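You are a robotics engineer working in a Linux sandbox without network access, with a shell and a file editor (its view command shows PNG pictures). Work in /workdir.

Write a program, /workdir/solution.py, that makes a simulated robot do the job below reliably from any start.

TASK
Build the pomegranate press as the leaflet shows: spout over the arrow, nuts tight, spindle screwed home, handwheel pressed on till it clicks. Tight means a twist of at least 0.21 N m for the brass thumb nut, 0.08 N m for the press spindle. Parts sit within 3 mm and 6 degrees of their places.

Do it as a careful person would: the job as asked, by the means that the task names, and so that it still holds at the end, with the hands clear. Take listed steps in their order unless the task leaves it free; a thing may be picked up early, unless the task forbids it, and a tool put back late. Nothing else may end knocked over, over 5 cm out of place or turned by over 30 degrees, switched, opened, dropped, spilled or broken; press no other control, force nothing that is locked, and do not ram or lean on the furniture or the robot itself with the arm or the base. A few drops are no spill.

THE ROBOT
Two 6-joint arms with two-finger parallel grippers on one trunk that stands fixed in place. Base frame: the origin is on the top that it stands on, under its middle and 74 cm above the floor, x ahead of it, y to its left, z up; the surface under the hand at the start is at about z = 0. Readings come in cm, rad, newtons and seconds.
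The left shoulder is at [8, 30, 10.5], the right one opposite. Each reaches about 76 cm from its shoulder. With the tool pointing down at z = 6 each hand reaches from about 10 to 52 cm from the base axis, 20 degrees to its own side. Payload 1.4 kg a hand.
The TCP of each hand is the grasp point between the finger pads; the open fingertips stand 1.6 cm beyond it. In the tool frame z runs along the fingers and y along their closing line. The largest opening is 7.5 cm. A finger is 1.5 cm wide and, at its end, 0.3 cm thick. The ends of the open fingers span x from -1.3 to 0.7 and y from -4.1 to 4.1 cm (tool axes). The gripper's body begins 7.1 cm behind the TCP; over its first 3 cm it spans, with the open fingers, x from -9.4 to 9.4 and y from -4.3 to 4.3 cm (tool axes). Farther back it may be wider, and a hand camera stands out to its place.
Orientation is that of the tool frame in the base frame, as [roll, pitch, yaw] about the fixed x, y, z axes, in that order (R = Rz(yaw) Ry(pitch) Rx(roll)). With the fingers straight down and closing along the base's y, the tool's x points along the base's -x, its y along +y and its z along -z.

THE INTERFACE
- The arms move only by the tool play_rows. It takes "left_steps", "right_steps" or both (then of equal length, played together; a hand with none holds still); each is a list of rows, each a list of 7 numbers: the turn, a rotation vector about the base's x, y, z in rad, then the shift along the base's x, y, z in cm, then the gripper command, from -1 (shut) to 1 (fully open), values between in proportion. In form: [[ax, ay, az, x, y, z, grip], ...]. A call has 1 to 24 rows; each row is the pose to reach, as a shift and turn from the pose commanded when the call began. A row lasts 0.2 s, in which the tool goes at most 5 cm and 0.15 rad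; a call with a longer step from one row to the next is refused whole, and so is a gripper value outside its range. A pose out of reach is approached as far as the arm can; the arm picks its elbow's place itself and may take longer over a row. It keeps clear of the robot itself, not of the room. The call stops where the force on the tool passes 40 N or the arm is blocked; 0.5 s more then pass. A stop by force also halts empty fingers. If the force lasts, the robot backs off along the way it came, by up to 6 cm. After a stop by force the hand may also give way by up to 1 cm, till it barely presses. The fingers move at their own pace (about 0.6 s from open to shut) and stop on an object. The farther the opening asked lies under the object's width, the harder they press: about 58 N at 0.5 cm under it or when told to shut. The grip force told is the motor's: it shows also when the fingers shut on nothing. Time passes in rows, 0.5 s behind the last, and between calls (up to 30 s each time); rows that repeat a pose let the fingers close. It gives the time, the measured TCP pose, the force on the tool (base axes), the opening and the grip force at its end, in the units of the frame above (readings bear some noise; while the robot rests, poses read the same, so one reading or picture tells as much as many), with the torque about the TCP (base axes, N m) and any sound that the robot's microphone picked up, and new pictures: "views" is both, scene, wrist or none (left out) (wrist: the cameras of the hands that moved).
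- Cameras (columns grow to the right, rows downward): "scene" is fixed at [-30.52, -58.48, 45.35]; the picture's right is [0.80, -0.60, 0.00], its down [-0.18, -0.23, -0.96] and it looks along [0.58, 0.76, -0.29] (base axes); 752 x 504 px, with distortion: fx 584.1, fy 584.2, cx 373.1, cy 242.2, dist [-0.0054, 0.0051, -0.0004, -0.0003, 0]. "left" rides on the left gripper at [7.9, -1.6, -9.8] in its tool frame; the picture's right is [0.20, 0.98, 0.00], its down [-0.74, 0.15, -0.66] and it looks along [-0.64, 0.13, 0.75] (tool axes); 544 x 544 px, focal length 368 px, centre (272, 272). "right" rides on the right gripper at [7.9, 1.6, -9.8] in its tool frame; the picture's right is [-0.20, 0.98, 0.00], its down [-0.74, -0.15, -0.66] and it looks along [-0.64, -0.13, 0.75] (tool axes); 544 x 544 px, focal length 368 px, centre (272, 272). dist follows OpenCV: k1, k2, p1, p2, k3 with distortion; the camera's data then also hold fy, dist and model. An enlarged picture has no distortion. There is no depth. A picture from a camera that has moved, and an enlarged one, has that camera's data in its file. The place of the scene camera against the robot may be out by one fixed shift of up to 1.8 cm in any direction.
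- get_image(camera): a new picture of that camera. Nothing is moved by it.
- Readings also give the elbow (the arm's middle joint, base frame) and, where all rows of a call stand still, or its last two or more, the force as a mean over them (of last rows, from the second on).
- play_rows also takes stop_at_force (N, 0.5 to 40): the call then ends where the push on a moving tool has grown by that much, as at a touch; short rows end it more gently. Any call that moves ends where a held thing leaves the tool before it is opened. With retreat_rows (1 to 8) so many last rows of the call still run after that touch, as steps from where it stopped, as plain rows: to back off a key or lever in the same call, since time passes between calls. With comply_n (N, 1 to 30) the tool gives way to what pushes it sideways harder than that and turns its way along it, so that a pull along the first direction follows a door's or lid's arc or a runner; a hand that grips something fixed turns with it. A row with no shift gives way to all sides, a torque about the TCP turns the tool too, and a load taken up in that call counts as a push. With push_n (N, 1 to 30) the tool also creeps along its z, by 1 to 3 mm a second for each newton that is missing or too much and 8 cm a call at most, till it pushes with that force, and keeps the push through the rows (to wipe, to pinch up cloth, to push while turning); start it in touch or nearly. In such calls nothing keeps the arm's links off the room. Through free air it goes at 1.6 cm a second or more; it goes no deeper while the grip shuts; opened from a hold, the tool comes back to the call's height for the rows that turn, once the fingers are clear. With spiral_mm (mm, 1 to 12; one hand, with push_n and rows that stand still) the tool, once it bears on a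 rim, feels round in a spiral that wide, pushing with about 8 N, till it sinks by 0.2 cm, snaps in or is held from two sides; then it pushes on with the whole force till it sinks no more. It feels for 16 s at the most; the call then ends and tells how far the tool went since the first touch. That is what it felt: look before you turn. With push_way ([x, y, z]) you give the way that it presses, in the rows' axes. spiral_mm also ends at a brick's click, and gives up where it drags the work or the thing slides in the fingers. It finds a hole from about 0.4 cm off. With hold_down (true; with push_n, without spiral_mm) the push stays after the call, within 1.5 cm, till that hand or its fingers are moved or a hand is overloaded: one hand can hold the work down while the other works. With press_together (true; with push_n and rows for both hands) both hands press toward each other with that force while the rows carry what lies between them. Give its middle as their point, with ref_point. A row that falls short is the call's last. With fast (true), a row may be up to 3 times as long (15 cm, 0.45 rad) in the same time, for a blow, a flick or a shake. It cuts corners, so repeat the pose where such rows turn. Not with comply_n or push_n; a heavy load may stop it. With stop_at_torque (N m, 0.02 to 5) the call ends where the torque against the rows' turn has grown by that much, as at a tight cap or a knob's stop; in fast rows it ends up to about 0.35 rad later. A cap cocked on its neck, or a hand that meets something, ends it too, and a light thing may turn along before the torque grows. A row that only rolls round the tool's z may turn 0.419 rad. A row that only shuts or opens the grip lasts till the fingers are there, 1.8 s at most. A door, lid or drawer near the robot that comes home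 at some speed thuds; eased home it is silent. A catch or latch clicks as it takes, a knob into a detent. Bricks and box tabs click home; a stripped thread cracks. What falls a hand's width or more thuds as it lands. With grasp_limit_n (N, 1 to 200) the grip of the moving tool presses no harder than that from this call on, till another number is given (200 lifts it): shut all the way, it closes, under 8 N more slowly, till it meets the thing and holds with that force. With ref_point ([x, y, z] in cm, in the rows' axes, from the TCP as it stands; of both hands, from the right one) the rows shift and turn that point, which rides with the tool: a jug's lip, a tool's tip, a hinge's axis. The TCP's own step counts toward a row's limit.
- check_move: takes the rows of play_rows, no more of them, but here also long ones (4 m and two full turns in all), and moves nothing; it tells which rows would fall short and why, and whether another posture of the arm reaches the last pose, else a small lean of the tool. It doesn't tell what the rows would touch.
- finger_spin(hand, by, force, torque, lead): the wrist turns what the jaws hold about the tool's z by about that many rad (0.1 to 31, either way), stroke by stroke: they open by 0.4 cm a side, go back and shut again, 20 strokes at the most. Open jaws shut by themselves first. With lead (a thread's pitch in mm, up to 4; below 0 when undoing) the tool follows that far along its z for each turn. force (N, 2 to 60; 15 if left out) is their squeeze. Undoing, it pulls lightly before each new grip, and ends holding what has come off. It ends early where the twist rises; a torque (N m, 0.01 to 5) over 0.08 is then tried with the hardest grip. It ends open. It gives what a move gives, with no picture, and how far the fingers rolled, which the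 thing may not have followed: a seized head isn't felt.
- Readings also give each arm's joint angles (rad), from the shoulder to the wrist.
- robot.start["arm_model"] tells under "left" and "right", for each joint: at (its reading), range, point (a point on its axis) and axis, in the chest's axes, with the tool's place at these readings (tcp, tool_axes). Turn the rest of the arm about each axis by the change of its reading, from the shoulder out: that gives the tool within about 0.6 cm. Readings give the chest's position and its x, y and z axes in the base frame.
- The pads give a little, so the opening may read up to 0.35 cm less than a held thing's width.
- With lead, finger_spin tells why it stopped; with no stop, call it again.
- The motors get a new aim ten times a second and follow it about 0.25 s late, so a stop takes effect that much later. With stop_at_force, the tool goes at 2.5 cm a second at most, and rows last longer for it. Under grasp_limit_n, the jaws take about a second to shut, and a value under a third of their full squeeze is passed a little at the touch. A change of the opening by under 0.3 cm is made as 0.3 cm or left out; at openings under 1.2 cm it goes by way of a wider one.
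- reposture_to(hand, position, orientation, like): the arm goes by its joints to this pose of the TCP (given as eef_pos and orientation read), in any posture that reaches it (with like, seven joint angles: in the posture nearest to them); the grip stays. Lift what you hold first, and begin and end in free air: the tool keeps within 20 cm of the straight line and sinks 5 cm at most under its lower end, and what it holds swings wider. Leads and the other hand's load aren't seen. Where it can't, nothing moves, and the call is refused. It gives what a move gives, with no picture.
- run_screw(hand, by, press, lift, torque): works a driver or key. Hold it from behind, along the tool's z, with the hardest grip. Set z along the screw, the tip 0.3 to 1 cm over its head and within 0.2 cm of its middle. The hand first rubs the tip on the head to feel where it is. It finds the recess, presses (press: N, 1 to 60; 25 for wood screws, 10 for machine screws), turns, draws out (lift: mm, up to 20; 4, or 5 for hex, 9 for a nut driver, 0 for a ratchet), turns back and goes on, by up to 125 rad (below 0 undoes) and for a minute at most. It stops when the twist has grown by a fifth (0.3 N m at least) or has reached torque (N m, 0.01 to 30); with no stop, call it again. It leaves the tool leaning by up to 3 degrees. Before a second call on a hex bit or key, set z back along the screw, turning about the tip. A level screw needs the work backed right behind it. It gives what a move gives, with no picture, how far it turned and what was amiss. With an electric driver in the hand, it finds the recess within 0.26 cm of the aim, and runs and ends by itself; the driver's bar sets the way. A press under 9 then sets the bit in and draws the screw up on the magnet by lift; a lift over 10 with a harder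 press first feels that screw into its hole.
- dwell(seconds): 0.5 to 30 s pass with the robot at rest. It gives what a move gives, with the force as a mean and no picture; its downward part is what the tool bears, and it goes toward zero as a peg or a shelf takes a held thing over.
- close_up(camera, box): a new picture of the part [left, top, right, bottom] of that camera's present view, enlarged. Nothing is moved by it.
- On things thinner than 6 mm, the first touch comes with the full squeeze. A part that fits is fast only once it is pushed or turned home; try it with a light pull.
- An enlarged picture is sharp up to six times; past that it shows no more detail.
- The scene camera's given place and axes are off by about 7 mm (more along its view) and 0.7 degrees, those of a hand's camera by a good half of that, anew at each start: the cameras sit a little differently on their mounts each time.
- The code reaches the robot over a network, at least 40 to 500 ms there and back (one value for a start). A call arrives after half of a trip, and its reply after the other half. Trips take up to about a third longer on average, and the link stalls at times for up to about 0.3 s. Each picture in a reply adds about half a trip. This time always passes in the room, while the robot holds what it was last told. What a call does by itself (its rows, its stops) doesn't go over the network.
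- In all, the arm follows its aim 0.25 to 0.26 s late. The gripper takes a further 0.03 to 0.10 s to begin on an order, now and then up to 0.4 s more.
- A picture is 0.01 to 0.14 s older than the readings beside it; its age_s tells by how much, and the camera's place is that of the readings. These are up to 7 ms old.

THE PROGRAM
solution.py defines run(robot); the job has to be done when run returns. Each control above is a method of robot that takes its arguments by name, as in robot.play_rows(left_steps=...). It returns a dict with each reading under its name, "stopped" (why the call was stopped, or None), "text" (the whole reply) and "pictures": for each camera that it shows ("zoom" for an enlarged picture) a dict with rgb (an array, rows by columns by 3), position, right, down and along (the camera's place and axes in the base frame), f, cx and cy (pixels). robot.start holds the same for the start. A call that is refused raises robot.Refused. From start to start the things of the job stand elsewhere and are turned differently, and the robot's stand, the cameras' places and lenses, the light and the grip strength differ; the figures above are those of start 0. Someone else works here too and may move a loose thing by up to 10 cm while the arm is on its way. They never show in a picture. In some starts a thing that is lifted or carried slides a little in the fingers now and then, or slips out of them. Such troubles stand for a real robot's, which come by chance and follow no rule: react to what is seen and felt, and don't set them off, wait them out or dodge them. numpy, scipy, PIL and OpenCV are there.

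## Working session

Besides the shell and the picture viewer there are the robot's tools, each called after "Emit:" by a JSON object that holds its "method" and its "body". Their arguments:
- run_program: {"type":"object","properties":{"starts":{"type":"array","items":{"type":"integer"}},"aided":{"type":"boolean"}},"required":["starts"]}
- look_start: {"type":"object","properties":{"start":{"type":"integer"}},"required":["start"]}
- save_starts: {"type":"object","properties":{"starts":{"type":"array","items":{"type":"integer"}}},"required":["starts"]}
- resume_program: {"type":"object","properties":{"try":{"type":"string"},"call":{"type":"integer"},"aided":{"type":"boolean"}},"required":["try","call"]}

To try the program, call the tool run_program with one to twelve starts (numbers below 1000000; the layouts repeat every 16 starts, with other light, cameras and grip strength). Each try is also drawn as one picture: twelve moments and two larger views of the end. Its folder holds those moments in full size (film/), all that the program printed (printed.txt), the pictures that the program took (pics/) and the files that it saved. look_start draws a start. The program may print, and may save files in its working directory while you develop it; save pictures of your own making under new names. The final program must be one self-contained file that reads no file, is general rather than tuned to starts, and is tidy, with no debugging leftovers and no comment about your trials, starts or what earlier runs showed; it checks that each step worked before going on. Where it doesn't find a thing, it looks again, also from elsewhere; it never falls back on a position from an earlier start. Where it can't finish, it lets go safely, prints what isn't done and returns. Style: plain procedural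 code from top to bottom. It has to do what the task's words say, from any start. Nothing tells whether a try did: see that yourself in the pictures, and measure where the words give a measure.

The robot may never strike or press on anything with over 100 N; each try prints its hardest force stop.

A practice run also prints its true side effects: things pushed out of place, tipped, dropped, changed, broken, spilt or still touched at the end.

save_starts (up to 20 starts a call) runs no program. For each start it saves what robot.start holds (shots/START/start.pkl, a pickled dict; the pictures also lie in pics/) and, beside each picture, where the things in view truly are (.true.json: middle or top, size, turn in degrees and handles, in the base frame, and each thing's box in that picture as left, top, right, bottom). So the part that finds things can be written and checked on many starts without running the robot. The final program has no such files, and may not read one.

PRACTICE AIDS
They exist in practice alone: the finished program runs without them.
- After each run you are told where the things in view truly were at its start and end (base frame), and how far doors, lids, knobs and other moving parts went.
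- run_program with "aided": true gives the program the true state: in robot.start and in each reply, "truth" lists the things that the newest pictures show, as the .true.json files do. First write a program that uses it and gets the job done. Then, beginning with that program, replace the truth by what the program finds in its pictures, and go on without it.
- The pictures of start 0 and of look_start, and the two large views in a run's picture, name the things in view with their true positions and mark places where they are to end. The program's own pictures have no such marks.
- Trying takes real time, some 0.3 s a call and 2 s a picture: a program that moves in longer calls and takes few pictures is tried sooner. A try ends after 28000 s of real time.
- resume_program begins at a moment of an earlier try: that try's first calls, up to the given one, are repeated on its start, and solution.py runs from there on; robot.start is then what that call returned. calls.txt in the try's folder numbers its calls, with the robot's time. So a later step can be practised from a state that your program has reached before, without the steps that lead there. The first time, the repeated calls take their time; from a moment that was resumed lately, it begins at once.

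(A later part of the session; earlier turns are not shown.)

```bash
cd /workdir && sed -n 331,600p src/7_handling*
```

```text
def line_up(side, anchor, offset, within):
    """Brings the held thing to a pose against the anchor, looking and correcting till it is that near."""
    thing = ARMS[side]["load"]
    for _ in range(3):
        settle(side, tool_for(side, anchor["pose"] @ offset), within, 0.8, thing["pose"][:3, 3])
        watch_load(side)
        error = error_of(thing, tool_for(side, anchor["pose"] @ offset) @ thing["pose"])
        note("line up", error[:3] / DEG, error[3:], true_near(thing))  #DBG
        if norm(error[3:5]) < 1.3 * within and abs(error[5]) < 0.2 and norm(error[:3]) < 1.5 * DEG:
            break


def come_over(side, anchor, offset, costs, entry):
    """Carries the held thing to just over its place; gives the place in the turn that suits the hand."""
    thing = ARMS[side]["load"]
    if not np.isfinite(costs).any():
        raise Trouble("the " + thing["kind"] + " sits badly in the hand")
    offset = offset @ KINDS[thing["kind"]]["alike"][np.argmin(costs)]
    height = headroom(side, anchor["pose"] @ offset @ inv(thing["pose"]), thing["width"], load_of(side), entry + 1.2)
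    travel(side, joints_for(side, tool_for(side, anchor["pose"] @ shift(z=height) @ offset)))
    watch_load(side)
    line_up(side, anchor, shift(z=height) @ offset, 0.15)
    line_up(side, anchor, shift(z=entry + 0.35) @ offset, 0.07)
    return offset


def sink(side, anchor, offset, depth):
    """Lowers the held thing to its place and aims depth beyond it; gives how high it has stayed."""
    thing = ARMS[side]["load"]
    glide(side, tool_for(side, anchor["pose"] @ shift(z=-depth) @ offset), 0.3, touch=True)
    error = error_of(thing, anchor["pose"] @ offset)
    note("sink", depth, error[:3] / DEG, error[3:], true_near(thing), last_reading(side))  #DBG
    return error[5]


def feel_round(side, anchor, offset, radius):
    """Presses the held thing lightly on the rim that it bears on and circles outward; gives how high it has stayed."""
    thing, parts = ARMS[side]["load"], np.linspace(0, 1, 44)
    height = error_of(thing, anchor["pose"] @ offset)[5]
    tool = tool_for(side, anchor["pose"] @ shift(z=height - 0.5) @ offset)
    radii, angles = radius * np.minimum(parts * 1.2 + 0.1, (1 - parts) * 8).clip(max=1), parts * 8 * np.pi
    moves = shift(radii * np.cos(angles), radii * np.sin(angles)) @ turn(2, 2 * DEG * np.sin(0.7 * angles) * (parts < 0.9))
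    play(side, joints_for(side, tool @ thing["pose"] @ moves @ inv(thing["pose"])))
    error = error_of(thing, anchor["pose"] @ offset)
    note("feel", radius, error[:3] / DEG, error[3:], true_near(thing))  #DBG
    return error[5]


def spiral_in(side, anchor, offset):
    """Lets the robot's own search find the hole from the rim; gives how high the held thing has stayed."""
    thing = ARMS[side]["load"]
    send_rows(side, [ARMS[side]["command"]] * 2, push_n=3, push_way=[0, 0, -1], spiral_mm=6)
    resync(side)
    error = error_of(thing, anchor["pose"] @ offset)
    note("spiral", error[:3] / DEG, error[3:], true_near(thing), last_reading(side))  #DBG
    return error[5]


def insert(side, anchor, offset):
    """Lowers the held thing as far as it goes by itself, feeling for the way in where it bears on a rim.

    A picture tells the aim worst along the line of sight, so further attempts begin farther off and nearer.
    """
    thing = ARMS[side]["load"]
    fitting = FITTINGS[thing["kind"]]
    offset, entry, guided = shift(z=fitting["drop"]) @ offset, fitting["entry"] - fitting["drop"], fitting["guided"]
    mouth = max(entry - 0.7, 0)
    sight = unit((inv(anchor["pose"]) @ tool_at(side) @ MOUNT[side])[:3, 2] * [1, 1, 0]) * guided
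    for attempt, (radius, farther) in enumerate(((0.25, 0), (0.35, 0.25), (0.5, -0.25), (0.5, 0))):
        aim = shift(*farther * sight) @ offset
        if attempt:
            loosen(thing, slip(thing, 1))
            glide(side, leaned(side, shift(z=entry + 0.5 - error_of(thing, anchor["pose"] @ aim)[5]) @ tool_at(side)), 0.6, touch=True)
            line_up(side, anchor, shift(z=entry + 0.35) @ aim, 0.07)
        height = sink(side, anchor, shift(z=mouth) @ aim, 0.1) + mouth
        if height > mouth + 0.3:
            height = spiral_in(side, anchor, aim) if guided else feel_round(side, anchor, aim, radius)
        if mouth + 0.45 > height > 0 and not is_aside(thing, anchor["pose"] @ aim):
            height = sink(side, anchor, aim, 0.3)
            if height > 0.2 and not guided:
                height = min(feel_round(side, anchor, aim, radius), sink(side, anchor, aim, 0.5))
        if height < 0.42 and not is_aside(thing, anchor["pose"] @ aim):
            if sink(side, anchor, shift(z=height) @ aim, 0) < 0.4:
                return
    raise Trouble("the " + thing["kind"] + " does not go into its place")


def drawing_room(side, thing, ways):
    """For ways to draw a wheel by its rim: the tool poses from its middle, the pulls, and the least gaps on the way."""
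    short, length, bearing, heading, pitch, roll = ways.T
    out = turn(2, np.arctan2(thing["pose"][1, 3] - 30 * SIDES[side], thing["pose"][0, 3] - 6) + bearing * DEG)
    holds = (out @ shift(-short, 0, 0.6) @ turn(2, (heading - bearing) * DEG) @ turn(1, -pitch * DEG) @ DOWN
             @ turn(2, roll * DEG) @ shift(z=-1.5))
    pulls, balls, gaps = -length[:, None] * out[:, :3, 0], KINDS[thing["kind"]]["balls"], np.ones(len(ways))
    for part, height in ((0, 0.6), (1, 0.6), (0.5, 0.6), (0, 2), (1, 3)):
        joints = joints_for(side, shift(*(thing["pose"][:3, 3] + part * pulls + [0, 0, height]).T) @ holds)
        gaps[(joint_room(joints) < 0.02) | (gaps < -2.5)] = -np.inf
        left = np.isfinite(gaps)
        if left.any():
            centres = carry(thing["pose"], balls[:, :3]) + part * pulls[left, None]
            gaps[left] = np.min([gaps[left], clearance(side, joints[left], 0.0, None, [thing])] + [
                gaps_to(solids, at, centres, balls[:, 3]) - 0.3 for solids, at in obstacles([thing])], 0)
    return holds, pulls, gaps


def plan_drawing(side, thing):
    """Narrows down on the roomiest way to draw a wheel nearer."""
    low, high, random = np.array([2.0, 3, -70, -40, 35, -115]), np.array([3.1, 9, 70, 40, 70, 115]), WORLD["random"]
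    ways = random.uniform(low, high, (8000, 6))
    for spread in (0.08, 0.05, 0.03, 0.02, 0):
        holds, pulls, gaps = drawing_room(side, thing, ways)
        best = np.argsort(0.3 * ways[:, 0] - 0.02 * ways[:, 1] * np.cos(ways[:, 2] * DEG) - gaps)[:40]
        ways = (ways[best].repeat(20, 0) + random.normal(0, spread * (high - low), (800, 6))).clip(low, high)
    note("draw plan", ways[0], gaps[best[0]])  #DBG
    if gaps[best[0]] < -0.5:
        raise Trouble("the hand cannot get at the " + thing["kind"])
    return holds[best[0]], shift(*pulls[best[0]])


def draw_near(thing):
    """Draws a wheel that lies beyond any grasp toward the nearer arm."""
    side = "left" if thing["pose"][1, 3] > 0 else "right"
    hold, pull = plan_drawing(side, thing)
    travel(side, joints_for(side, pull @ shift(*thing["pose"][:3, 3] + [0, 0, 3]) @ hold), 0)
    if not observe(side, thing, spread_of(thing["pose"], 0.3, 3, 0.2, 0.02))["there"]:
        raise Trouble("the " + thing["kind"] + " is not where it was")
    for _ in range(2):
        glide(side, shift(*thing["pose"][:3, 3] + [0, 0, 1.6]) @ hold, 0.7)
        observe(side, thing)
    tool = shift(*thing["pose"][:3, 3] - [0, 0, 0.5]) @ hold
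    note("draw", tool[:3, 3], pull[:3, 3], ARMS[side]["joints"], true_near(thing))  #DBG
    glide(side, tool, 0.5, touch=True)
    glide(side, pull @ tool, 0.6, touch=True)
    glide(side, shift(z=5) @ pull @ tool, touch=True)
    thing.update(pose=pull @ thing["pose"], lost=True)


# ---------------------------------------------------------------- screwing and pressing

def turning_grasp(thing):
    """The hand, the grasp and the thing's turn for it that allow the longest stroke."""
    grasps = [(offset, width + 1.5, cost) for offset, width, cost in GRASPS[thing["kind"]]]
    costs = np.array([grasp_costs(side, thing, thing["pose"], grasps, 2.0) for side in SIDES])
    going, steps = np.isfinite(costs), np.ones(costs.shape)
    for step in range(1, 12):
        going = going & np.isfinite(np.roll(costs, step, -1)) & np.isfinite(np.roll(costs, -step, -1))
        steps += going
    if not np.isfinite(costs).any():
        raise Trouble("the hand cannot get at the " + thing["kind"])
    side, grasp, alike = np.unravel_index(np.argmin(0.3 * costs + 20 / steps.clip(max=6)), costs.shape)
    note("turning", side, untwist(grasps[grasp][0] @ DOWN), steps[side, grasp, alike])  #DBG
    return list(SIDES)[side], GRASPS[thing["kind"]][grasp], KINDS[thing["kind"]]["alike"][alike]


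def turning_room(side, thing, offset, opening):
    """The angles about a thing's axis between which the open hand can swing, clockwise from the first."""
    angles = np.arange(-36, 37) * 5 * DEG
    joints = joints_for(side, thing["pose"] @ shift(z=0.3) @ turn(2, angles) @ offset)
    gaps = clearance(side, np.nan_to_num(joints), opening, None, [thing])
    free = (joint_room(joints) > 0.06) & (gaps > min(gaps[36] - 0.15, 0.8))
    ends = np.flatnonzero(np.diff(np.r_[False, free, False])).reshape(-1, 2) - [0, 1]
    if not len(ends):
        raise Trouble("the hand has no room to turn the " + thing["kind"])
    last, first = angles[ends[np.argmin(np.abs(ends.mean(1) - 36) - np.diff(ends)[:, 0] / 2)]]
    return first, max(last, first - 165 * DEG)


def angle_round(side, thing, offset):
    """How far the hand has gone round a thing's axis."""
    frame = inv(thing["pose"]) @ tool_at(side) @ inv(offset)
    return np.arctan2(frame[1, 0], frame[0, 0])


def swing(side, thing, offset, end, heights, step=0.13, **options):
    """Takes the hand round a thing's axis to an angle, passing through these heights over its grasp."""
    start = angle_round(side, thing, offset)
    count = int(abs(end - start) / step) + 2
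    speed = np.minimum(np.minimum(np.arange(count) + 1, np.arange(count)[::-1] + 1), 2.0)
    parts = np.cumsum(speed) / speed.sum()
    heights = np.interp(parts, np.linspace(0, 1, len(heights)), heights)
    tools = thing["pose"] @ shift(z=heights) @ turn(2, start + (end - start) * parts) @ offset
    return play(side, joints_for(side, tools), **options)["stopped"]


def stroke(side, thing, grasp, torque, firmly):
    """Swings back, looks, grips a threaded thing and turns it clockwise till the twist has risen to torque.

    Gives the angle that it was turned by, and whether the twist has ended the stroke.
    """
    offset, width, _ = grasp
    set_grip(side, width + 2.4)
    if ARMS[side]["astray"]:
        resync(side)
    first, last = turning_room(side, thing, offset, width + 2.4)
    swing(side, thing, offset, first, (0.1, 0.25, 0.25, 0))
    if not observe(side, thing, spread_of(thing["pose"], 0.3, 0, 0.02, 0.08))["there"] and thing["misses"] > 2:
        thing["doubt"] = True
        raise Trouble("the " + thing["kind"] + " is not to be seen between the fingers")
    settle(side, leaned(side, thing["pose"] @ turn(2, first) @ offset), 0.2, 0.7)
    if abs(set_grip(side, 0, grasp_limit_n=200 if firmly else 20) - width) > 0.5:
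        raise Trouble("the fingers have not got the " + thing["kind"])
    start, lead = angle_round(side, thing, offset), THREADS[thing["kind"]]["pitch"] / (2 * np.pi)
    stopped = swing(side, thing, offset, last, (-0.15, -0.15 - lead * (start - last)), 0.04 if firmly else 0.13,
                    stop_at_torque=torque)
    turned = start - angle_round(side, thing, offset)
    thing["pose"] = thing["pose"] @ shift(z=-lead * turned)
    note("stroke", LOG[-1]["r"].get("t"), thing["pose"][2, 3], "room", first / DEG, last / DEG, "turned", turned / DEG, stopped, true_near(thing), last_reading(side))  #DBG
    return turned, "torque" in str(stopped)


def let_go(side, thing, width):
    """Opens the fingers round a thing that is fixed to the press, and lifts the hand clear."""
    if ARMS[side]["astray"]:
        resync(side)
    set_grip(side, width + 2.4, grasp_limit_n=200)
    observe(side, thing, spread_of(thing["pose"], 0.3, 0, 0.02, 0.1))
    lift_clear(side)


def tighten(thing):
    """Screws a thing down in light strokes, till two firm ones in a row no longer turn it; gives the hand."""
    side, grasp, alike = turning_grasp(thing)
    come_down_on(side, thing, grasp, alike)
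    firmly, stuck = False, 0
    try:
        for _ in range(36):
            turned, stopped = stroke(side, thing, grasp, THREADS[thing["kind"]]["twist"] if firmly else 0.13, firmly)
            stuck = stuck + 1 if firmly and stopped and turned < 15 * DEG else 0
            firmly = stopped
            if stuck == 2:
                return side
        raise Trouble("the " + thing["kind"] + " does not get tight")
    finally:
        let_go(side, thing, grasp[1])


def has_clicked():
    return "snap" in WORLD["heard"] or "click" in WORLD["heard"]


def press_down(thing):
    """Grips a thing and presses it down harder and harder till it clicks; gives the hand."""
    side, grasp, alike = plan_grasp(thing)
    come_down_on(side, thing, grasp, alike)
    try:
        if abs(set_grip(side, 0) - grasp[1]) > 0.5:
            raise Trouble("the fingers have not got the " + thing["kind"])
        for force in (10, 16, 21, 26, 30, 30):
            if not has_clicked():
                send_rows(side, [ARMS[side]["command"]] * 10, push_n=force, push_way=[0, 0, -1])
                note("push", force, last_reading(side))  #DBG
    finally:
        let_go(side, thing, grasp[1])
    return side
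```

```bash
cd /workdir && cat src/5_motion*
```

```text
# ---------------------------------------------------------------- keeping clear

# Balls that fill the arm: link, centre, radius.
ARM_BALLS = np.array([[0, 0, 0, 5, 4.6], [0, 0, 0, 13, 4.0], [0, 0, 0, 20, 3.6], [1, 0, 2, 0, 5.2], [1, 0, -2, 0, 5.2],
                      [1, 6, 0, 6, 4.2], [1, 12, 0, 6, 3.4], [1, 18, 0, 6, 3.4], [2, 0, 0, 0, 4.4], [2, 0, 0, -4.5, 4.4],
                      [2, 5.2, 0, -7.4, 3.6]])
ROBOT_BODY = [disc(5.5, 0, 80)] + [piece for sign in SIDES.values() for piece in moved_by(
    [disc(5.5, 0, 11), slab(4.2, 10.5, 0.5, 0, 2)], shift(6, 30 * sign))]
# The robot keeps these balls of its hand (tool frame of the left one) out of these round its shoulder.
GUARDED_HAND = np.array([[8.1, -1.7, -11.6, 1.2], [-0.7, 3, -6, 3.2], [-0.7, -3, -6, 3.2], [-0.3, 3, -1.3, 1.6],
                         [-0.3, -3, -1.3, 1.6], [-3, 0, -14.5, 4.3]])
GUARDED_SHOULDER = np.array([[-0.6, 0, 0.3, 6.1], [-1.6, 0, 4.2, 7.0], [-0.6, 0, 8.3, 5.6]])
PARKED = np.array([-0.5, -0.55, 1.5, 1.25, np.pi / 2, 0])       # where an arm waits while the other one works


def arm_balls(side, joints, opening, load=None):
    """Centres and radii of balls that fill the arm, the hand and its load (kind, pose in the hand)."""
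    frames, balls = links(side, joints + ARMS[side]["offsets"]), hand_balls(side, round(opening, 1))
    if load:
        lining = KINDS[load[0]]["balls"]
        balls = np.vstack([balls, np.c_[carry(load[1], lining[:, :3]), lining[:, 3]]])
    centres = [carry(frames[int(ball[0])], ball[None, 1:4]) for ball in ARM_BALLS]
    centres.append(carry(frames[-1] @ twist(ARMS[side]["wobble"]), balls[:, :3]))
    return np.concatenate(centres, -2), np.r_[ARM_BALLS[:, 4], balls[:, 3]]


def load_of(side):
    thing = ARMS[side]["load"]
    return thing and (thing["kind"], thing["pose"])


def gaps_to(solids, pose, centres, radii):
    """The least gap from each set of balls to a model; exact up to 3 cm."""
    gaps = np.full(len(centres), 3.0)
    pieces = [piece for piece in solids if piece["solid"]]
    reach = max([0] + [norm(piece["middle"]) + piece["radius"] for piece in pieces]) + 3 + radii
    rows, balls = np.nonzero(np.square(centres - pose[:3, 3]).sum(-1) < reach ** 2)
    for piece in pieces if len(rows) else ():
        points = carry(inv(pose @ piece["at"]), centres[rows, balls])
        near = (np.abs(points[:, :2]) - piece["half"]).max(1) < 3 + radii[balls]
        np.minimum.at(gaps, rows[near], slab_distance(piece, points[near]) - radii[balls[near]])
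    return gaps


def gaps_between(centres, radii, others):
    """The least gap from each set of balls to other balls (x, y, z, radius)."""
    distances = cdist(centres.reshape(-1, 3), others[:, :3]) - others[:, 3]
    return (distances.min(1).reshape(len(centres), -1) - radii).min(1)


def clearance(side, joints, opening, load=None, ignore=()):
    """The least gap from the arm to the table, the things and the robot, for each row of joint readings."""
    joints = np.reshape(joints, (-1, 6))
    centres, radii = arm_balls(side, joints, opening, load)
    hand, big = slice(len(ARM_BALLS), None), radii > 1.3
    gaps = [(centres[..., 2] - radii).min(1)]
    gaps += [(norm(centres[:, hand] - centres[:, k, None], axis=2) - radii[hand]).min(1) - radii[k] for k in range(3)]
    gaps += [gaps_to([piece], np.eye(4), centres[:, hand], radii[hand]) for piece in WORLD["keep_out"]]
    gaps += [gaps_to(solids, pose, centres[:, 1:], radii[1:]) for solids, pose in obstacles(ignore)]
    frames, parked = links(side, joints), np.c_[arm_balls(other_side(side), PARKED, 7.5)]
    guarded = carry(inv(frames[0]) @ frames[-1], GUARDED_HAND[:, :3] * [1, SIDES[side], 1])
    gaps.append(gaps_between(guarded, GUARDED_HAND[:, 3], GUARDED_SHOULDER) + 0.3)
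    gaps.append(gaps_between(centres[:, big], radii[big], parked[parked[:, 3] > 2]) - 4)
    return np.min(gaps, 0).clip(max=3)


def other_side(side):
    return "right" if side == "left" else "left"


def well_clear(side, joints, terminals, care):
    """Which postures are high and clear enough; less is asked near and straight above the terminals (tool pose, gap).

    care is the share of the usual gap that is asked for.
    """
    tools, gap, height = tool_at(side, joints), 2.0, 13.0
    for tool, its_gap in terminals:
        aside = norm(tools[:, :2, 3] - tool[:2, 3], axis=1)
        gap = np.minimum(gap, min(1.5, its_gap - 0.25) + 0.08 * aside + 0.7 * norm((tools - tool)[:, :3, :3], axis=(1, 2)))
        height = np.minimum(height, tool[2, 3] - 1 + 0.5 * aside)
    return ((tools[:, 2, 3] > height) & (joint_room(inverse(side, forward(side, joints))) > -0.016)
            & (clearance(side, joints, ARMS[side]["opening"], load_of(side)) > np.minimum(gap, care * gap)))


def leg_is_free(side, begin, end, terminals, care):
    rough = arm_balls(side, np.linspace(begin, end, 6), ARMS[side]["opening"], load_of(side))[0]
    path = np.linspace(begin, end, int(norm(np.diff(rough, axis=0), axis=2).max(1).sum() / 1.2) + 3)
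    return well_clear(side, path[2::4], terminals, care).all() and well_clear(side, path, terminals, care).all()


def route(side, goal):
    """Joint waypoints from here to the goal, on a random road map; None if there is no way."""
    ends, random = np.array([ARMS[side]["joints"], goal]), WORLD["random"]
    tools = tool_at(side, ends)
    terminals = list(zip(tools, clearance(side, ends, ARMS[side]["opening"], load_of(side))))
    if leg_is_free(side, *ends, terminals, 1):
        return ends
    moves = [(0, 0, z) for z in (2, 4, 7, 11, 15)] + [(way * np.cos(angle), way * np.sin(angle), z) for way, z in (
        (4, 2), (7, 7), (11, 5)) for angle in np.arange(12) * np.pi / 6]
    exits = joints_for(side, shift(*np.transpose(moves))[:, None] @ tools).reshape(-1, 6)
    for count, care in ((200, 1), (500, 1), (600, 0.85), (600, 0.7), (600, 0.6), (600, 0.5)):
        nodes = ends[0] + random.uniform(-0.3, 1.3, (count, 1)).clip(0, 1) * (ends[1] - ends[0])
        nodes += random.uniform(0.2, 1, (count, 1)) * random.normal([0, -0.25, -0.35, 0, 0, 0], [0.3, 0.25, 0.25, 0.2, 0.25, 0.4], (count, 6))
        nodes[:, 3] = nodes[:, 3].clip(max=JOINT_HIGH[3] - 0.05)
        nodes = np.vstack([nodes, exits])
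        nodes = nodes[joint_room(nodes) > 0.03]
        nodes = np.vstack([ends, nodes[well_clear(side, nodes, terminals, care)]])
        cost, checked = norm((nodes[:, None] - nodes) * [1.5, 1.5, 1.2, 0.8, 0.6, 0.4], axis=2) ** 1.15 + 0.25, set()
        for _ in range(count // 2):
            before, chain = dijkstra(cost, indices=0, return_predecessors=True)[1], [1]
            while chain[0] > 0:
                chain.insert(0, before[chain[0]])
            if chain[0] < 0:
                break
            for a, b in zip(chain, chain[1:]):
                if (a, b) not in checked and not leg_is_free(side, nodes[a], nodes[b], terminals, care):
                    near_a, near_b = cost[a] < 0.5, cost[b] < 0.5
                    near_a[a] = near_b[b] = True
                    cost *= 1 + 0.25 * (np.outer(near_a, near_b) | np.outer(near_b, near_a)) * (cost > 0.5)
                    cost[a, b] = cost[b, a] = 0
                    break
                checked.add((a, b))
            else:
                note("route care", care) if care < 1 else None  #DBG
                return nodes[chain]
    return None


# ---------------------------------------------------------------- moving

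def take_readings(reply):
    WORLD["heard"] += str(reply.get("heard", ""))
    for side, arm in ARMS.items():
        joints = inverse(side, read_pose(reply, side))
        arm["joints"] = joints if joint_room(joints) > -0.5 else np.delete(reply[side + "_joint angles"], 2)
        arm["opening"] = max(reply[side + "_gripper_width"], 0.0)
    return reply


def play(side, path, grip=None, **options):
    """Plays joint readings as rows.  The aim leads each joint by its sag and by the slack that its friction leaves."""
    arm, last, aims = ARMS[side], ARMS[side]["joints"], [ARMS[side]["command"]]
    arm["grip"] = arm["grip"] if grip is None else float(np.clip(grip, 0, 7.5))
    for joints in path:
        arm["way"], last = (arm["way"] + (joints - last) / (0.11 * DEG)).clip(-1, 1), joints
        start, step = aims[-1], untwist(inv(aims[-1]) @ forward(side, joints + arm["lead"][:, 0] + arm["lead"][:, 1] * arm["way"]))
        count = int(max(norm(step[:3]) / 0.148, norm(step[3:]) / 4.8)) + 1
        aims += [start @ twist(step * (k + 1) / count) for k in range(count)]
    for first in range(1, len(aims), 24):
        reply = send_rows(side, aims[first:first + 24], **options)
        if reply["stopped"]:
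            break
    return reply


def rows_to(side, aims):
    arm = ARMS[side]
    return [[*untwist(aim @ inv(arm["command"]))[:3].tolist(), *(aim - arm["command"])[:3, 3].tolist(), arm["grip"] / 3.75 - 1]
            for aim in aims]


def send_rows(side, aims, **options):
    arm = ARMS[side]
    reply = take_readings(WORLD["robot"].play_rows(**{side + "_steps": rows_to(side, aims)}, **options))
    reply["stopped"] = reply["stopped"] or "out of reach" in reply["text"] or "push_n" in options
    arm["command"] = forward(side, arm["joints"]) if reply["stopped"] else aims[-1]
    arm["astray"] = arm["astray"] or bool(reply["stopped"])
    return reply


def set_grip(side, opening, **options):
    """Moves the fingers alone; returns the opening that they end at."""
    ARMS[side]["grip"] = float(np.clip(opening, 0, 7.5))
    send_rows(side, [ARMS[side]["command"]] * 3, **options)
    return ARMS[side]["opening"]


def resync(side):
    """After a stop the commanded pose is unknown; an absolute move on the spot, if there is room, makes it known again."""
    arm = ARMS[side]
    aim = forward(side, arm["joints"] + arm["lead"][:, 0])
    with contextlib.suppress(WORLD["robot"].Refused):
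        take_readings(WORLD["robot"].reposture_to(
            hand=side, position=aim[:3, 3].tolist(), orientation=Rotation.from_matrix(aim[:3, :3]).as_euler("xyz").tolist(),
            like=np.insert(arm["joints"], 2, 0).tolist()))
        arm.update(command=aim, astray=False)


def paced(side, path, pace):
    """Rows along a fine joint path, at most pace cm apart, easing in and out."""
    steps = untwist(inv(forward(side, path[:-1])) @ forward(side, path[1:]))
    effort = np.max([norm(steps[:, :3], axis=1) / 0.135, norm(steps[:, 3:], axis=1) / pace,
                     np.abs(np.diff(path, axis=0)).max(1) / 0.17], 0)
    effort = np.r_[0, np.cumsum(effort + 1e-9)]
    count = int(effort[-1]) + 1 + min(3, int(effort[-1] * 1.5))
    speed = np.minimum(np.minimum(np.arange(count) + 1, (np.arange(count)[::-1] + 0.6) * 0.8), 2.0)
    marks = np.cumsum(speed) / speed.sum() * effort[-1]
    return np.transpose([np.interp(marks, effort, joint) for joint in path.T])


def learn_lead(side, start, goal):
    """Learns each joint's sag and slack from where a move through free air has ended."""
    arm, rates = ARMS[side], np.c_[np.ones(6), ARMS[side]["way"]]
    arm["lead_cov"] += np.diag([0.35 * DEG, 0.08 * DEG]) ** 2 * (min(norm(goal - start), 1) + 0.01)
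    shared = np.einsum("jab,jb->ja", arm["lead_cov"], rates)
    gain = shared / ((shared * rates).sum(1, keepdims=True) + (0.12 * DEG) ** 2)
    arm["lead"] = (arm["lead"] + gain * (goal - arm["joints"]).clip(-DEG, DEG)[:, None]).clip([-3 * DEG, 0], [3 * DEG, DEG])
    arm["lead_cov"] -= gain[:, :, None] * shared[:, None]


def straight(side, tool):
    """The joint readings along the straight way to a pose."""
    start = tool_at(side)
    step = untwist(inv(start) @ tool)
    path = joints_for(side, start @ np.array([twist(step * part) for part in np.linspace(0, 1, 13)]))
    path[0] = ARMS[side]["joints"]
    if joint_room(path[1:]).min() < -0.03:
        raise Trouble("a straight move is out of reach")
    return path


def glide(side, tool, pace=1.2, touch=False, grip=None):
    """Moves the tool straight to a pose; touch says that it may meet something."""
    path = straight(side, tool)
    if play(side, paced(side, path, pace), grip)["stopped"] and not touch:
        raise Trouble("the arm was stopped on its way")
    if not touch:
        learn_lead(side, path[0], path[-1])


def settle(side, tool, within, pace=1.2, point=(0, 0, 0)):
    """Moves to a pose in free air and corrects till the point (tool frame) is that near."""
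    for _ in range(4):
        miss = tool_at(side) - tool
        note("  settle", (miss @ [*point, 1])[:3], norm(miss[:3, :3]) / DEG / 1.41, *ARMS[side]["lead"].T / DEG)  #DBG
        if norm((miss @ [*point, 1])[:3] * [1, 1, 0.6]) < within and norm(miss[:3, :3]) < 1.2 * DEG:
            break
        glide(side, tool, pace)


def travel(side, goal, grip=None):
    """Goes to these joint readings by a free way; the fingers narrow at its start or widen at its end."""
    arm = ARMS[side]
    if goal is not PARKED:
        park(other_side(side))
    if arm["astray"]:
        resync(side)
    if grip is not None and grip < arm["grip"] - 0.3:
        set_grip(side, grip)
    waypoints = route(side, goal)
    if waypoints is None:
        raise Trouble("the arm finds no free way")
    rows = np.vstack([paced(side, np.linspace(a, b, 15), 4.0) for a, b in zip(waypoints, waypoints[1:])])
    if play(side, rows)["stopped"]:
        raise Trouble("the arm was stopped on its way")
    if arm["astray"]:
        resync(side)
    else:
        learn_lead(side, waypoints[0], goal)
    if grip is not None and abs(grip - arm["grip"]) > 0.3:
        set_grip(side, grip)


def park(side):
    if norm(ARMS[side]["joints"] - PARKED) > 0.1:
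        travel(side, PARKED)


def pointing(x, y, z, yaw=0.0, pitch=0.0):
    """A tool pose: fingers down, turned by yaw, their tips leaning away from the camera by pitch."""
    return shift(x, y, z) @ turn(2, yaw * DEG) @ turn(1, -pitch * DEG) @ DOWN


def views_of(side, place, distance, slant, avoid):
    """Costs and postures of the best views that show a place above the fingers, from about this far and slant,
    and not from the direction avoid."""
    tilt, around, roll = WORLD["random"].uniform(0, [60 * DEG, 2 * np.pi, 2 * np.pi], (20000, 3)).T
    aside, lower, farther = WORLD["random"].normal(0, 1.2, (3, 20000))
    sights = shift(*place) @ turn(2, around) @ turn(1, tilt) @ shift(z=distance * np.exp(0.16 * farther))
    joints = joints_for(side, sights @ DOWN @ turn(2, roll) @ turn(0, 0.06 * lower - 0.35) @ turn(1, 0.12 * aside) @ inv(MOUNT[side]))
    cost = (aside ** 2 + lower ** 2 + farther ** 2 + np.square((tilt / DEG - slant) / 15)
            + 8 * np.exp(-np.square(norm(sights[:, :3, 2] - avoid, axis=1) / 0.35))
            + 0.6 * norm(joints - ARMS[side]["joints"], axis=1) + 1.5 * (norm(ARMS[side]["joints"] - PARKED) < 0.1))
    best = np.flatnonzero((joint_room(joints) > 0.05) & (cost < 18))
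    best = best[tool_at(side, joints[best])[:, 2, 3] > 7]
    best = best[np.argsort(cost[best])[:700]]
    best = best[clearance(side, joints[best], 7.5, load_of(side)) > 2] if len(best) else best
    return [(cost[index], side, joints[index]) for index in best[:4]]


def look_at(place, distance, slant=0.0, avoid=np.zeros(3)):
    """Brings a hand's camera to where it sees a place well; gives that hand, or None if there is no such view."""
    for _, side, joints in sorted((view for side in SIDES for view in views_of(side, place, distance, slant, avoid)),
                                  key=lambda view: view[0]):
        if route(side, joints) is not None:
            travel(side, joints, None if ARMS[side]["load"] else 7.5)
            return side
    return None
```

```bash
cd /workdir && cat src/4_vision*
```

```text
# ---------------------------------------------------------------- edges in pictures

def project(shot, points):
    """Pixels of points that are given in the camera's frame."""
    return points[..., :2] * (shot["f"] / points[..., 2:].clip(1)) + shot["centre"]


def edge_geometry(shot, view, edges):
    """Pixels and normals of edge samples, and how the pixels move with a twist of the model."""
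    points = carry(view, edges[:, :3])
    depth = points[:, 2:].clip(1)
    rates = (view[:2, :3] - (points[:, :2] / depth)[:, :, None] * view[2, :3]) * (shot["f"] / depth)[:, :, None]
    normals = unit(np.einsum("nij,nj->ni", rates, edges[:, 3:6]))[:, ::-1] * [1, -1]
    return project(shot, points), normals, np.concatenate([np.cross(edges[:, None, :3], rates), rates], 2)


def edge_maps(shot, blur):
    """For twelve directions, how surely an edge runs near each pixel; a low middle value where nothing is seen."""
    maps = shot["maps"]
    if not maps:
        level = cv2.blur(shot["image"][..., :1], (7, 7))[..., None] + 25
        across, down = (cv2.Sobel(shot["image"], -1, *order, scale=0.125) / level for order in ((1, 0), (0, 1)))
        xx, yy, xy = (across * across).sum(2), (down * down).sum(2), (across * down).sum(2)
        power = np.array([(xx - yy) * float(np.cos(angle)) + xy * float(2 * np.sin(angle)) - (xx + yy) / 2
                          for angle in np.arange(12) * np.pi / 6]).clip(0)
        maps["raw"] = power / (power + 0.025 ** 2) * shot["open"]
    if blur not in maps:
        kernel = cv2.getStructuringElement(cv2.MORPH_ELLIPSE, (blur | 1, blur | 1))
        maps[blur] = np.array([np.where(shot["open"], cv2.GaussianBlur(cv2.dilate(one, kernel), (0, 0), blur / 2), 0.3)
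                               for one in maps["raw"]])
    return maps[blur]


def edge_score(shot, pixels, normals, weights, blur):
    """How well each set of pixels lies on edges with these normals."""
    maps = edge_maps(shot, blur)
    bins = np.rint(np.arctan2(normals[:, 1], normals[:, 0]) * 12 / np.pi).astype(np.int32) % 12
    pixels = (pixels + 0.5).astype(np.int32).clip(0, len(maps[0]) - 1)
    return maps.ravel()[(bins * len(maps[0]) + pixels[..., 1]) * len(maps[0]) + pixels[..., 0]] @ (weights / weights.sum())


def nearest_edges(shot, pixels, normals, reach):
    """How far along each normal the nearest clear edge lies, and its contrast."""
    ways = np.arange(-reach - 1, reach + 1.01, 0.5)
    line = pixels[:, None] + ways[:, None] * normals[:, None]
    colours = sum(cv2.remap(shot["image"], (line + aside * normals[:, None, ::-1] * [1, -1]).astype(np.float32), None,
                            cv2.INTER_LINEAR, borderMode=cv2.BORDER_REPLICATE) for aside in (-1.5, 0, 1.5)) / 3
    slope = norm(colours[:, 2:] - colours[:, :-2], axis=2) / (colours[..., 0].mean(1, keepdims=True) + 25)
    before, middle, after = slope[:, :-2], slope[:, 1:-1], slope[:, 2:]
    peaks = middle * ((middle >= before) & (middle > after))
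    best = np.arange(len(pixels)), np.argmax(np.sqrt(peaks) * np.exp(-0.5 * np.square(ways[2:-2] / (0.6 * reach))), 1)
    bend = np.minimum(before[best] - 2 * middle[best] + after[best], -1e-6)
    return ways[2:-2][best[1]] + 0.25 * ((before[best] - after[best]) / bend).clip(-1, 1), peaks[best]


def search_pose(shot, view, edges, root):
    """Tries many twists of a model (root times unit normal numbers) and narrows down on the best one."""
    edges = edges[np.linspace(0, len(edges) - 1, min(len(edges), 160)).astype(int)]
    pixels, normals, motion = edge_geometry(shot, view, edges)
    _, sizes, ways = np.linalg.svd((motion @ root).reshape(-1, 6) / np.sqrt(len(edges)), full_matrices=False)
    if sizes[0] < 1.0:
        return np.zeros(6)
    sizes, ways, random = sizes[sizes > 0.25], ways[sizes > 0.25], WORLD["random"]
    motion = (motion @ root @ ways.T).reshape(-1, len(sizes)).astype(np.float32)
    tries = random.normal(0, 1.2, (int(np.clip(100 * sizes[0] * sizes[:3].mean(), 500, 5000)), len(sizes)))
    for blur in [blur for blur in (8, 8, 4, 4, 2, 2, 1, 1) if blur <= max(2, 1.5 * sizes[0])]:
        moved = pixels.astype(np.float32) + (tries.astype(np.float32) @ motion.T).reshape(len(tries), -1, 2)
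        scores = edge_score(shot, moved, normals, edges[:, 6], blur) - 0.005 * np.square(tries).sum(1)
        best = tries[np.argsort(-scores)[:max(12, len(tries) // 40)]]
        tries = np.vstack([best, best.repeat(20, 0) + random.normal(0, np.minimum(0.6 * blur / sizes, 0.7), (20 * len(best), len(sizes)))])
    return tries[0] @ ways


def match(shot, view, cov, edges_from):
    """Fits a model's edges to a picture.

    view carries the model into the camera's frame and cov is the covariance of
    that pose.  Gives the twist found, the edges' information on it, the share
    of the edges that were there, and their number; None if too little is in view.
    """
    edges = edges_from(view)
    if edges[:, 6].sum() < 10:
        return None
    values, vectors = np.linalg.eigh(cov)
    root = vectors * np.sqrt(values.clip(0))
    guess = search_pose(shot, view, edges, root)
    for stage, reach in enumerate((3.5, 3, 2, 2, 2)):
        moved = view @ twist(root @ guess)
        edges = edges_from(moved) if stage == 0 and guess.any() else edges
        if edges[:, 6].sum() < 10:
            return None
        pixels, normals, motion = edge_geometry(shot, moved, edges)
        offsets, contrast = nearest_edges(shot, pixels, normals, reach)
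        rates = np.einsum("ni,nij->nj", normals, motion)
        weights = edges[:, 6] * np.square((contrast / 0.06).clip(0, 1) / (1 + np.square(offsets / (0.35 * reach)))) / 0.6 ** 2
        information = rates.T * weights @ rates
        pull = rates.T @ (weights * offsets) + information @ root @ guess
        guess = np.linalg.solve(np.eye(6) + root.T @ information @ root, root.T @ pull)
    there = (contrast / 0.035).clip(0, 1) ** 2 * (np.abs(offsets) < 1.0)
    return dict(twist=root @ guess, information=information, pull=pull, surprise=norm(guess), pixels=pixels,
                share=there @ edges[:, 6] / edges[:, 6].sum(), count=edges[:, 6].sum(), there=there)


# ---------------------------------------------------------------- the filter

def camera_of(shot):
    return tool_at(shot["side"], shot["joints"]) @ ARMS[shot["side"]]["mount"]


def fade_wobble(side, kept):
    """Keeps only a share of what is known of a hand's wobble."""
    arm, own = ARMS[side], slice(ARMS[side]["first"] + 6, ARMS[side]["first"] + 12)
    arm["wobble"] = arm["wobble"] * kept
    WORLD["cov"][own] *= kept
    WORLD["cov"][:, own] *= kept
    WORLD["cov"][own, own] += np.diag((1 - kept ** 2) * WOBBLE ** 2)


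def take_shot(side):
    """Takes a picture with a hand's camera.  The hand's wobble fades with the way gone since the last one."""
    arm, picture = ARMS[side], WORLD["robot"].get_image(camera=side)["pictures"][side]
    place = shift(*(picture["position"] - arm["origin"]))
    place[:3, :3] = Rotation.from_matrix(np.transpose([picture[key] for key in ("right", "down", "along")])).as_matrix()
    joints = inverse(side, place @ inv(MOUNT[side]))
    arm["joints"] = joints if joint_room(joints) > -0.5 else arm["joints"]
    fade_wobble(side, np.exp(-(norm(arm["joints"] - arm["seen_at"]) / 0.8) ** 1.5 - 0.04))
    arm["seen_at"] = arm["joints"]
    colours = cv2.GaussianBlur(picture["rgb"].astype(np.float32), (0, 0), 0.7)
    shot = dict(side=side, joints=arm["joints"], opening=arm["opening"], f=picture["f"], maps={}, colours=colours,
                centre=np.array([picture["cx"], picture["cy"]]) - 0.5, open=np.ones(colours.shape[:2], bool),
                image=cv2.transform(colours, np.array([[1 / 3, 1 / 3, 1 / 3], [2, -2, 0], [0, 1.5, -1.5]])))
    if arm["opening"] > 7.4 and not arm["load"] and arm.setdefault("finger_fits", 0) < 6:
        fit_fingers(shot)
    grid = np.stack(np.meshgrid(*[np.arange(1.5, len(colours), 4)] * 2), -1).reshape(-1, 2)
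    rays = carry(arm["mount"], np.c_[(grid - shot["centre"]) / shot["f"], np.ones(len(grid))] * 30)
    covered = hidden_by_hand(arm["opening"], arm["mount"][:3, 3], rays).reshape(len(colours) // 4, -1).repeat(4, 0).repeat(4, 1)
    shot.update(open=np.pad(~covered[2:-2, 2:-2], 2), maps={}, grey=np.log(np.median(colours[covered], 0) + 5))
    for thing in THINGS:
        if not thing["hand"] and not thing["fixed"] and thing["kind"] != "base":
            loosen(thing, spread_of(thing["pose"], 0, 0.1, 0.01, 0))
    return shot


def hand_rates(side, joints):
    """The tool's twist in its own frame for each of the filter's unknowns."""
    arm, rates = ARMS[side], np.zeros((6, len(WORLD["cov"])))
    rates[:, arm["first"]:arm["first"] + 12] = np.c_[tool_jacobian(side, joints + arm["offsets"]), np.eye(6)]
    return rates


def view_rates(shot, thing):
    """A thing's twist against the camera for each of the filter's unknowns."""
    side, pose = shot["side"], pose_of(thing)
    rates = own_rates(thing["first"]) - adjoint(inv(pose) @ camera_of(shot)) @ own_rates(ARMS[side]["first"] + 12)
    rates -= adjoint(inv(pose) @ tool_at(side, shot["joints"])) @ hand_rates(side, shot["joints"])
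    if thing["hand"]:
        rates += adjoint(inv(thing["pose"])) @ hand_rates(thing["hand"], ARMS[thing["hand"]]["joints"])
    return rates


def update(rates, information, pull, blur=0.015):
    """Takes a measurement of a twist into the filter; blur (cm) stands for what the models miss."""
    damping = inv(np.eye(6) + information @ np.diag(np.repeat([blur / 10, blur], 3) ** 2))
    information, pull, cov = damping @ information, damping @ pull, WORLD["cov"]
    gain = cov @ rates.T @ inv(np.eye(6) + information @ rates @ cov @ rates.T)
    change, cov = gain @ pull, cov - gain @ information @ rates @ cov
    WORLD["cov"] = (cov + cov.T) / 2
    for arm in ARMS.values():
        offsets, wobble, mount = change[arm["first"]:arm["first"] + 18].reshape(3, 6)
        arm.update(offsets=arm["offsets"] + offsets, wobble=arm["wobble"] + wobble, mount=arm["mount"] @ twist(mount))
    for thing in THINGS:
        thing["pose"] = thing["pose"] @ twist(change[thing["first"]:thing["first"] + 6])


def fit_fingers(shot):
    """Finds the camera's place on the hand from the outline of the open fingers."""
    arm, edges = ARMS[shot["side"]], finger_edges()
    rates = -adjoint(arm["mount"]) @ own_rates(arm["first"] + 12)
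    fit = match(shot, inv(arm["mount"]), rates @ WORLD["cov"] @ rates.T, lambda view: edges)
    note("fingers", shot["side"], fit["share"], fit["surprise"])  #DBG
    if fit["share"] > 0.7:
        update(rates, fit["information"], fit["pull"])
        arm["finger_fits"] += 1


def seen_by(shot, points, skip=None):
    """Which points (camera frame) lie in the picture with no finger and no known thing before them."""
    camera, pixels = camera_of(shot), project(shot, points)
    seen = (pixels > 4).all(1) & (pixels < len(shot["image"]) - 5).all(1) & (points[:, 2] > 3)
    mount = ARMS[shot["side"]]["mount"]
    seen[seen] = ~hidden_by_hand(shot["opening"], mount[:3, 3], carry(mount, points[seen]))
    for other in THINGS:
        if other is not skip and not other["lost"] and seen.any():
            frame, kind = inv(pose_of(other)) @ camera, KINDS[other["kind"]]
            middle = carry(inv(frame), kind["middle"][None])[0]
            if kind["radius"] > 20 or norm(np.cross(unit(points[seen]), middle), axis=1).min() < kind["radius"] + 0.2:
                seen[seen] = ~hidden_by(kind["solids"], frame[:3, 3], carry(frame, points[seen]), 0.08)
    return seen


def edges_in_view(shot, kind, view, skip=None):
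    middle = carry(view, KINDS[kind]["middle"][None])[0]
    if np.abs(middle[:2]).max() > 0.75 * middle[2] + 1.3 * KINDS[kind]["radius"]:
        return np.zeros((0, 7))
    step = min(5.5 * norm(middle) / shot["f"], KINDS[kind]["radius"] / 7)
    edges = model_edges(KINDS[kind]["solids"], inv(view)[:3, 3], step)
    return edges[seen_by(shot, carry(view, edges[:, :3]), skip)]


def tints(shot, points):
    """The colours at points (camera frame), judged against the grey of the gripper."""
    columns, rows = np.moveaxis(np.rint(project(shot, points)).astype(int).clip(0, len(shot["colours"]) - 1), -1, 0)
    red, green, blue = np.moveaxis(np.log(shot["colours"][rows, columns] + 5) - shot["grey"], -1, 0)
    return np.stack([red - green, green - blue, green], -1), shot["open"][rows, columns]


def has_colour(kind, colours):
    low, high = np.transpose(KINDS[kind]["colour"])
    return ((colours > low) & (colours < high)).all(-1)


def colour_fits(shot, kind, view, skip=None):
    """Whether a model's pixels have its colour."""
    points = carry(view, KINDS[kind]["skin"])
    points = points[seen_by(shot, points - 0.7 * unit(points), skip)]
    WORLD["colour"] = np.median(tints(shot, points)[0], 0) if len(points) else None  #DBG
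    return len(points) > 0 and has_colour(kind, np.median(tints(shot, points)[0], 0))


def fit_thing(shot, thing, extra=0):
    """Fits one thing and, if it is there, takes it into the filter.  None if it is out of view.

    extra is a covariance by which it may have moved unseen.
    """
    rates, view = view_rates(shot, thing), inv(camera_of(shot)) @ pose_of(thing)
    free = np.array([1, 1, KINDS[thing["kind"]]["folds"] != ROUND, 1, 1, 1])
    cov = rates @ WORLD["cov"] @ rates.T + extra * np.outer(free, free)
    fit = match(shot, view, cov, lambda view: edges_in_view(shot, thing["kind"], view, thing))
    if fit is None:
        return None
    there = fit["share"] > KINDS[thing["kind"]]["share"] + 3 / fit["count"] and fit["surprise"] < 5.5
    if there and np.trace(cov[3:, 3:]) > 0.5:
        there = colour_fits(shot, thing["kind"], view @ twist(fit["twist"]), thing)
    shot.setdefault("fits", []).append((thing["kind"], there, fit))  #DBG
    if there:
        loosen(thing, extra * np.ones((6, 6)))
        update(rates, fit["information"], fit["pull"])
    if there or fit["count"] > 30:
        thing["misses"] = 0 if there else thing.get("misses", 0) + 1
    return there


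def observe(side, focus=None, extra=0):
    """Takes a picture and fits all that it shows, the surest things first.

    The shot tells whether the thing in focus, which may have moved by extra, was there.
    """
    shot = take_shot(side)
    others = [thing for thing in THINGS if thing is not focus and not thing["lost"] and not thing["fixed"]
              and thing["hand"] in (None, side)]
    for thing in sorted(others, key=lambda thing: (thing["kind"] != "base", -KINDS[thing["kind"]]["radius"])):
        fit_thing(shot, thing)
    shot["there"] = focus and fit_thing(shot, focus, extra)
    show(shot)  #DBG
    return shot


# ---------------------------------------------------------------- finding things

def candidates(shot, kind, rest, around, within):
    """Poses in which a kind of thing, resting in this way, would explain edges of the picture; the best first."""
    camera, model, found = inv(camera_of(shot)), KINDS[kind], [np.zeros((0, 5))]
    folds = model["folds"] if abs(rest[2, 2]) > 0.99 else 1
    cells = np.stack(np.meshgrid(np.arange(-10, 75, 9.0), np.arange(-65, 110, 9.0), 0.0), -1).reshape(-1, 3)
    local = carry(camera, cells + [0, 0, model["middle"][2] / 2])
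    cells = cells[(np.abs(local[:, :2]).max(1) < 0.74 * local[:, 2] + 4) & (local[:, 1] < 0.45 * local[:, 2] + 4)
                  & (norm(local, axis=1) < 62) & (norm(cells[:, :2] - around[:2], axis=1) < within + 6)]
    from_above = model_edges(model["solids"], inv(rest) @ [0.01, 0.02, 60, 1] @ np.eye(4, 3), model["radius"] / 6)
    for cell in cells:
        pixel = norm(carry(camera, cell[None])) / shot["f"]
        blur = 8 if model["radius"] / pixel > 45 else 4
        ways = np.arange(-4.5, 4.5, 0.85 * blur * pixel)
        moves = np.stack(np.meshgrid(ways, ways, 0.0), -1).reshape(-1, 3)
        steps = (moves @ camera[:3, :3].T).astype(np.float32)
        turns = 1 if folds == ROUND or kind == "pan" else int(2 * np.pi / folds * model["radius"] / pixel / (1.5 * blur)) + 1
        yaws, scores = np.arange(turns) * 2 * np.pi / folds / turns, []
        for view in camera @ shift(*cell) @ turn(2, yaws) @ rest:
            edges = model_edges(model["solids"], inv(view)[:3, 3], model["radius"] / 6) if turns == 1 else from_above
            points, normals = carry(view, edges[:, :3]).astype(np.float32), edge_geometry(shot, view, edges)[1]
            scores.append(edge_score(shot, project(shot, points + steps[:, None]), normals, edges[:, 6], blur))
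        found.append(np.c_[cell + moves, np.max(scores, 0), yaws[np.argmax(scores, 0)]][np.max(scores, 0) > 0.4])
    found, poses, skin = np.vstack(found), [], model["skin"][::len(model["skin"]) // 30 + 1]
    colours, seen = tints(shot, carry(camera @ shift(*found[:, :3].T) @ turn(2, found[:, 4]) @ rest, skin))
    found[:, 3] += 0.4 * ((has_colour(kind, colours) & seen).sum(1) / (seen.sum(1) + 1)).clip(max=0.6)
    while len(found) and len(poses) < 40:
        x, y, _, _, yaw = found[np.argmax(found[:, 3])]
        poses.append(shift(x, y) @ turn(2, yaw) @ rest)
        found = found[norm(found[:, :2] - [x, y], axis=1) > 1.3]
    return poses


def could_lie(kind, pose):
    """Whether a thing in this pose would rest on something, and not inside the robot or a known thing."""
    balls = KINDS[kind]["balls"]
    centres = carry(pose, balls[:, :3])[:, None]
    gaps = np.min([gaps_to(solids, at, centres, np.zeros(1)) for solids, at in obstacles()], 0)
    return (gaps - balls[:, 3] < -0.35).mean() < 0.12 and (np.minimum(gaps, centres[:, 0, 2]) - balls[:, 3]).min() < 0.45


def lookalikes(shot, kind, pose):
    """Other poses in which a part would look much the same; for the pan, the one in which its spout shows."""
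    if kind == "full rack":
        return pose @ shift(np.array([-4.5, 4.5]))
    if kind != "pan":
        angles = [-15, 0, 15] if kind == "floor" else [180] if KINDS[kind]["folds"] == 1 else []
        return shift(*pose[:3, 3]) @ turn(2, np.array(angles) * DEG) @ shift(*-pose[:3, 3]) @ pose
    poses, scores = pose @ turn(2, np.arange(0, 360, 2) * DEG), []
    for view in inv(camera_of(shot)) @ poses:
        edges = model_edges(KINDS[kind]["solids"], inv(view)[:3, 3], 0.3)
        edges = edges[norm(edges[:, :2], axis=1) > 7.2]
        colours = tints(shot, carry(view, np.array([[0, -7.8, 1], [0, -8.4, 1], [0, -9, 1]])))[0]
        scores.append(len(edges) > 10 and edge_score(shot, *edge_geometry(shot, view, edges)[:2], edges[:, 6], 2)
                      + 0.2 * has_colour(kind, colours).mean())
    note("spout", max(scores), np.sort(scores)[-10])  #DBG
    return [poses[np.argmax(scores)]] if max(scores) > 0.72 else []


def try_pose(shot, thing, pose, askew=False):
    """Fits a thing near a guessed pose, in which it may lie askew on something.

    Gives the merit of the fit, the guess with its covariance, and the fit.
    """
    kind, model = thing["kind"], KINDS[thing["kind"]]
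    guess = pose, spread_of(pose, 8 if askew else 1.5 * (abs(pose[2, 2]) < 0.99), 30, 5, 0.8 if askew else model["perch"])
    set_pose(thing, *guess)
    thing["lost"] = True
    rates, view = view_rates(shot, thing), inv(camera_of(shot)) @ pose
    cov = rates @ WORLD["cov"] @ rates.T
    drift = np.vstack([np.cross(np.eye(3), model["middle"]), np.eye(3)])
    sight = np.cross(unit(inv(view)[:3, 3] - model["middle"]), drift).T
    pinned = np.vstack([sight / 0.4, np.r_[pose[2, :3], 0, 0, 0] * model["radius"] / 0.6])
    cov = cov - cov @ pinned.T @ inv(np.eye(4) + pinned @ cov @ pinned.T) @ pinned @ cov
    fit = match(shot, view, cov, lambda view: edges_in_view(shot, kind, view))
    if not fit or not colour_fits(shot, kind, view @ twist(fit["twist"])) or not could_lie(kind, pose @ twist(fit["twist"])):
        return 0, guess, fit
    whole = model_edges(model["solids"], inv(view)[:3, 3], min(5.5 * norm(view[:3, 3]) / shot["f"], model["radius"] / 7))
    merit = fit["share"] - 0.4 * max(0, 0.8 - fit["count"] / whole[:, 6].sum()) - 2 / fit["count"] - 0.003 * fit["surprise"] ** 2
    CANDS.append((len(LOG), kind, pose @ twist(fit["twist"]), merit, fit["share"], fit["count"], WORLD["colour"]))  #DBG
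    return merit - 0.03 * askew, guess, fit


def merit_of(trial):
    return trial[0]


def found_by(trial):
    return trial[1][0] @ twist(trial[2]["twist"])


def detect(shot, thing, rests, around=np.zeros(2), within=200):
    """Looks for a lost thing in a picture; gives the merit of the find, or 0."""
    kind, camera, tried = thing["kind"], inv(camera_of(shot)), [(0, None, None)]
    for rest in rests:
        poses = [pose for pose in candidates(shot, kind, rest, around, within) if colour_fits(shot, kind, camera @ pose)
                 and not any(name == kind and norm(place - middle_of(kind, pose)) < 2.5 for name, place in WORLD["decoys"])]
        tried += [try_pose(shot, thing, pose) for pose in poses[:4]]
    best, askew = max(tried, key=merit_of), False
    if thing["strayed"] and 0.35 < merit_of(best) < 0.85:
        tilted = max([try_pose(shot, thing, found_by(one), True) for one in sorted(tried, key=merit_of)[-3:] if merit_of(one)],
                     key=merit_of)
        askew = merit_of(tilted) > max(merit_of(best) + 0.05, 0.55)
        best = tilted if askew else best
    if merit_of(best) > 0.4:
        tried = [try_pose(shot, thing, other, askew) for other in lookalikes(shot, kind, found_by(best))]
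        best = max(tried + [(0, None, None) if kind == "pan" else best], key=merit_of)
    merit, guess, fit = best
    note("detect", kind, merit, askew, guess is not None and found_by(best)[:3, 3]) if merit > 0.5 else None  #DBG
    if merit < KINDS[kind]["merit"]:
        return 0
    set_pose(thing, *guess)
    update(view_rates(shot, thing), fit["information"], fit["pull"])
    shot.setdefault("fits", []).append((kind, True, fit))  #DBG
    show(shot)  #DBG
    return merit
```

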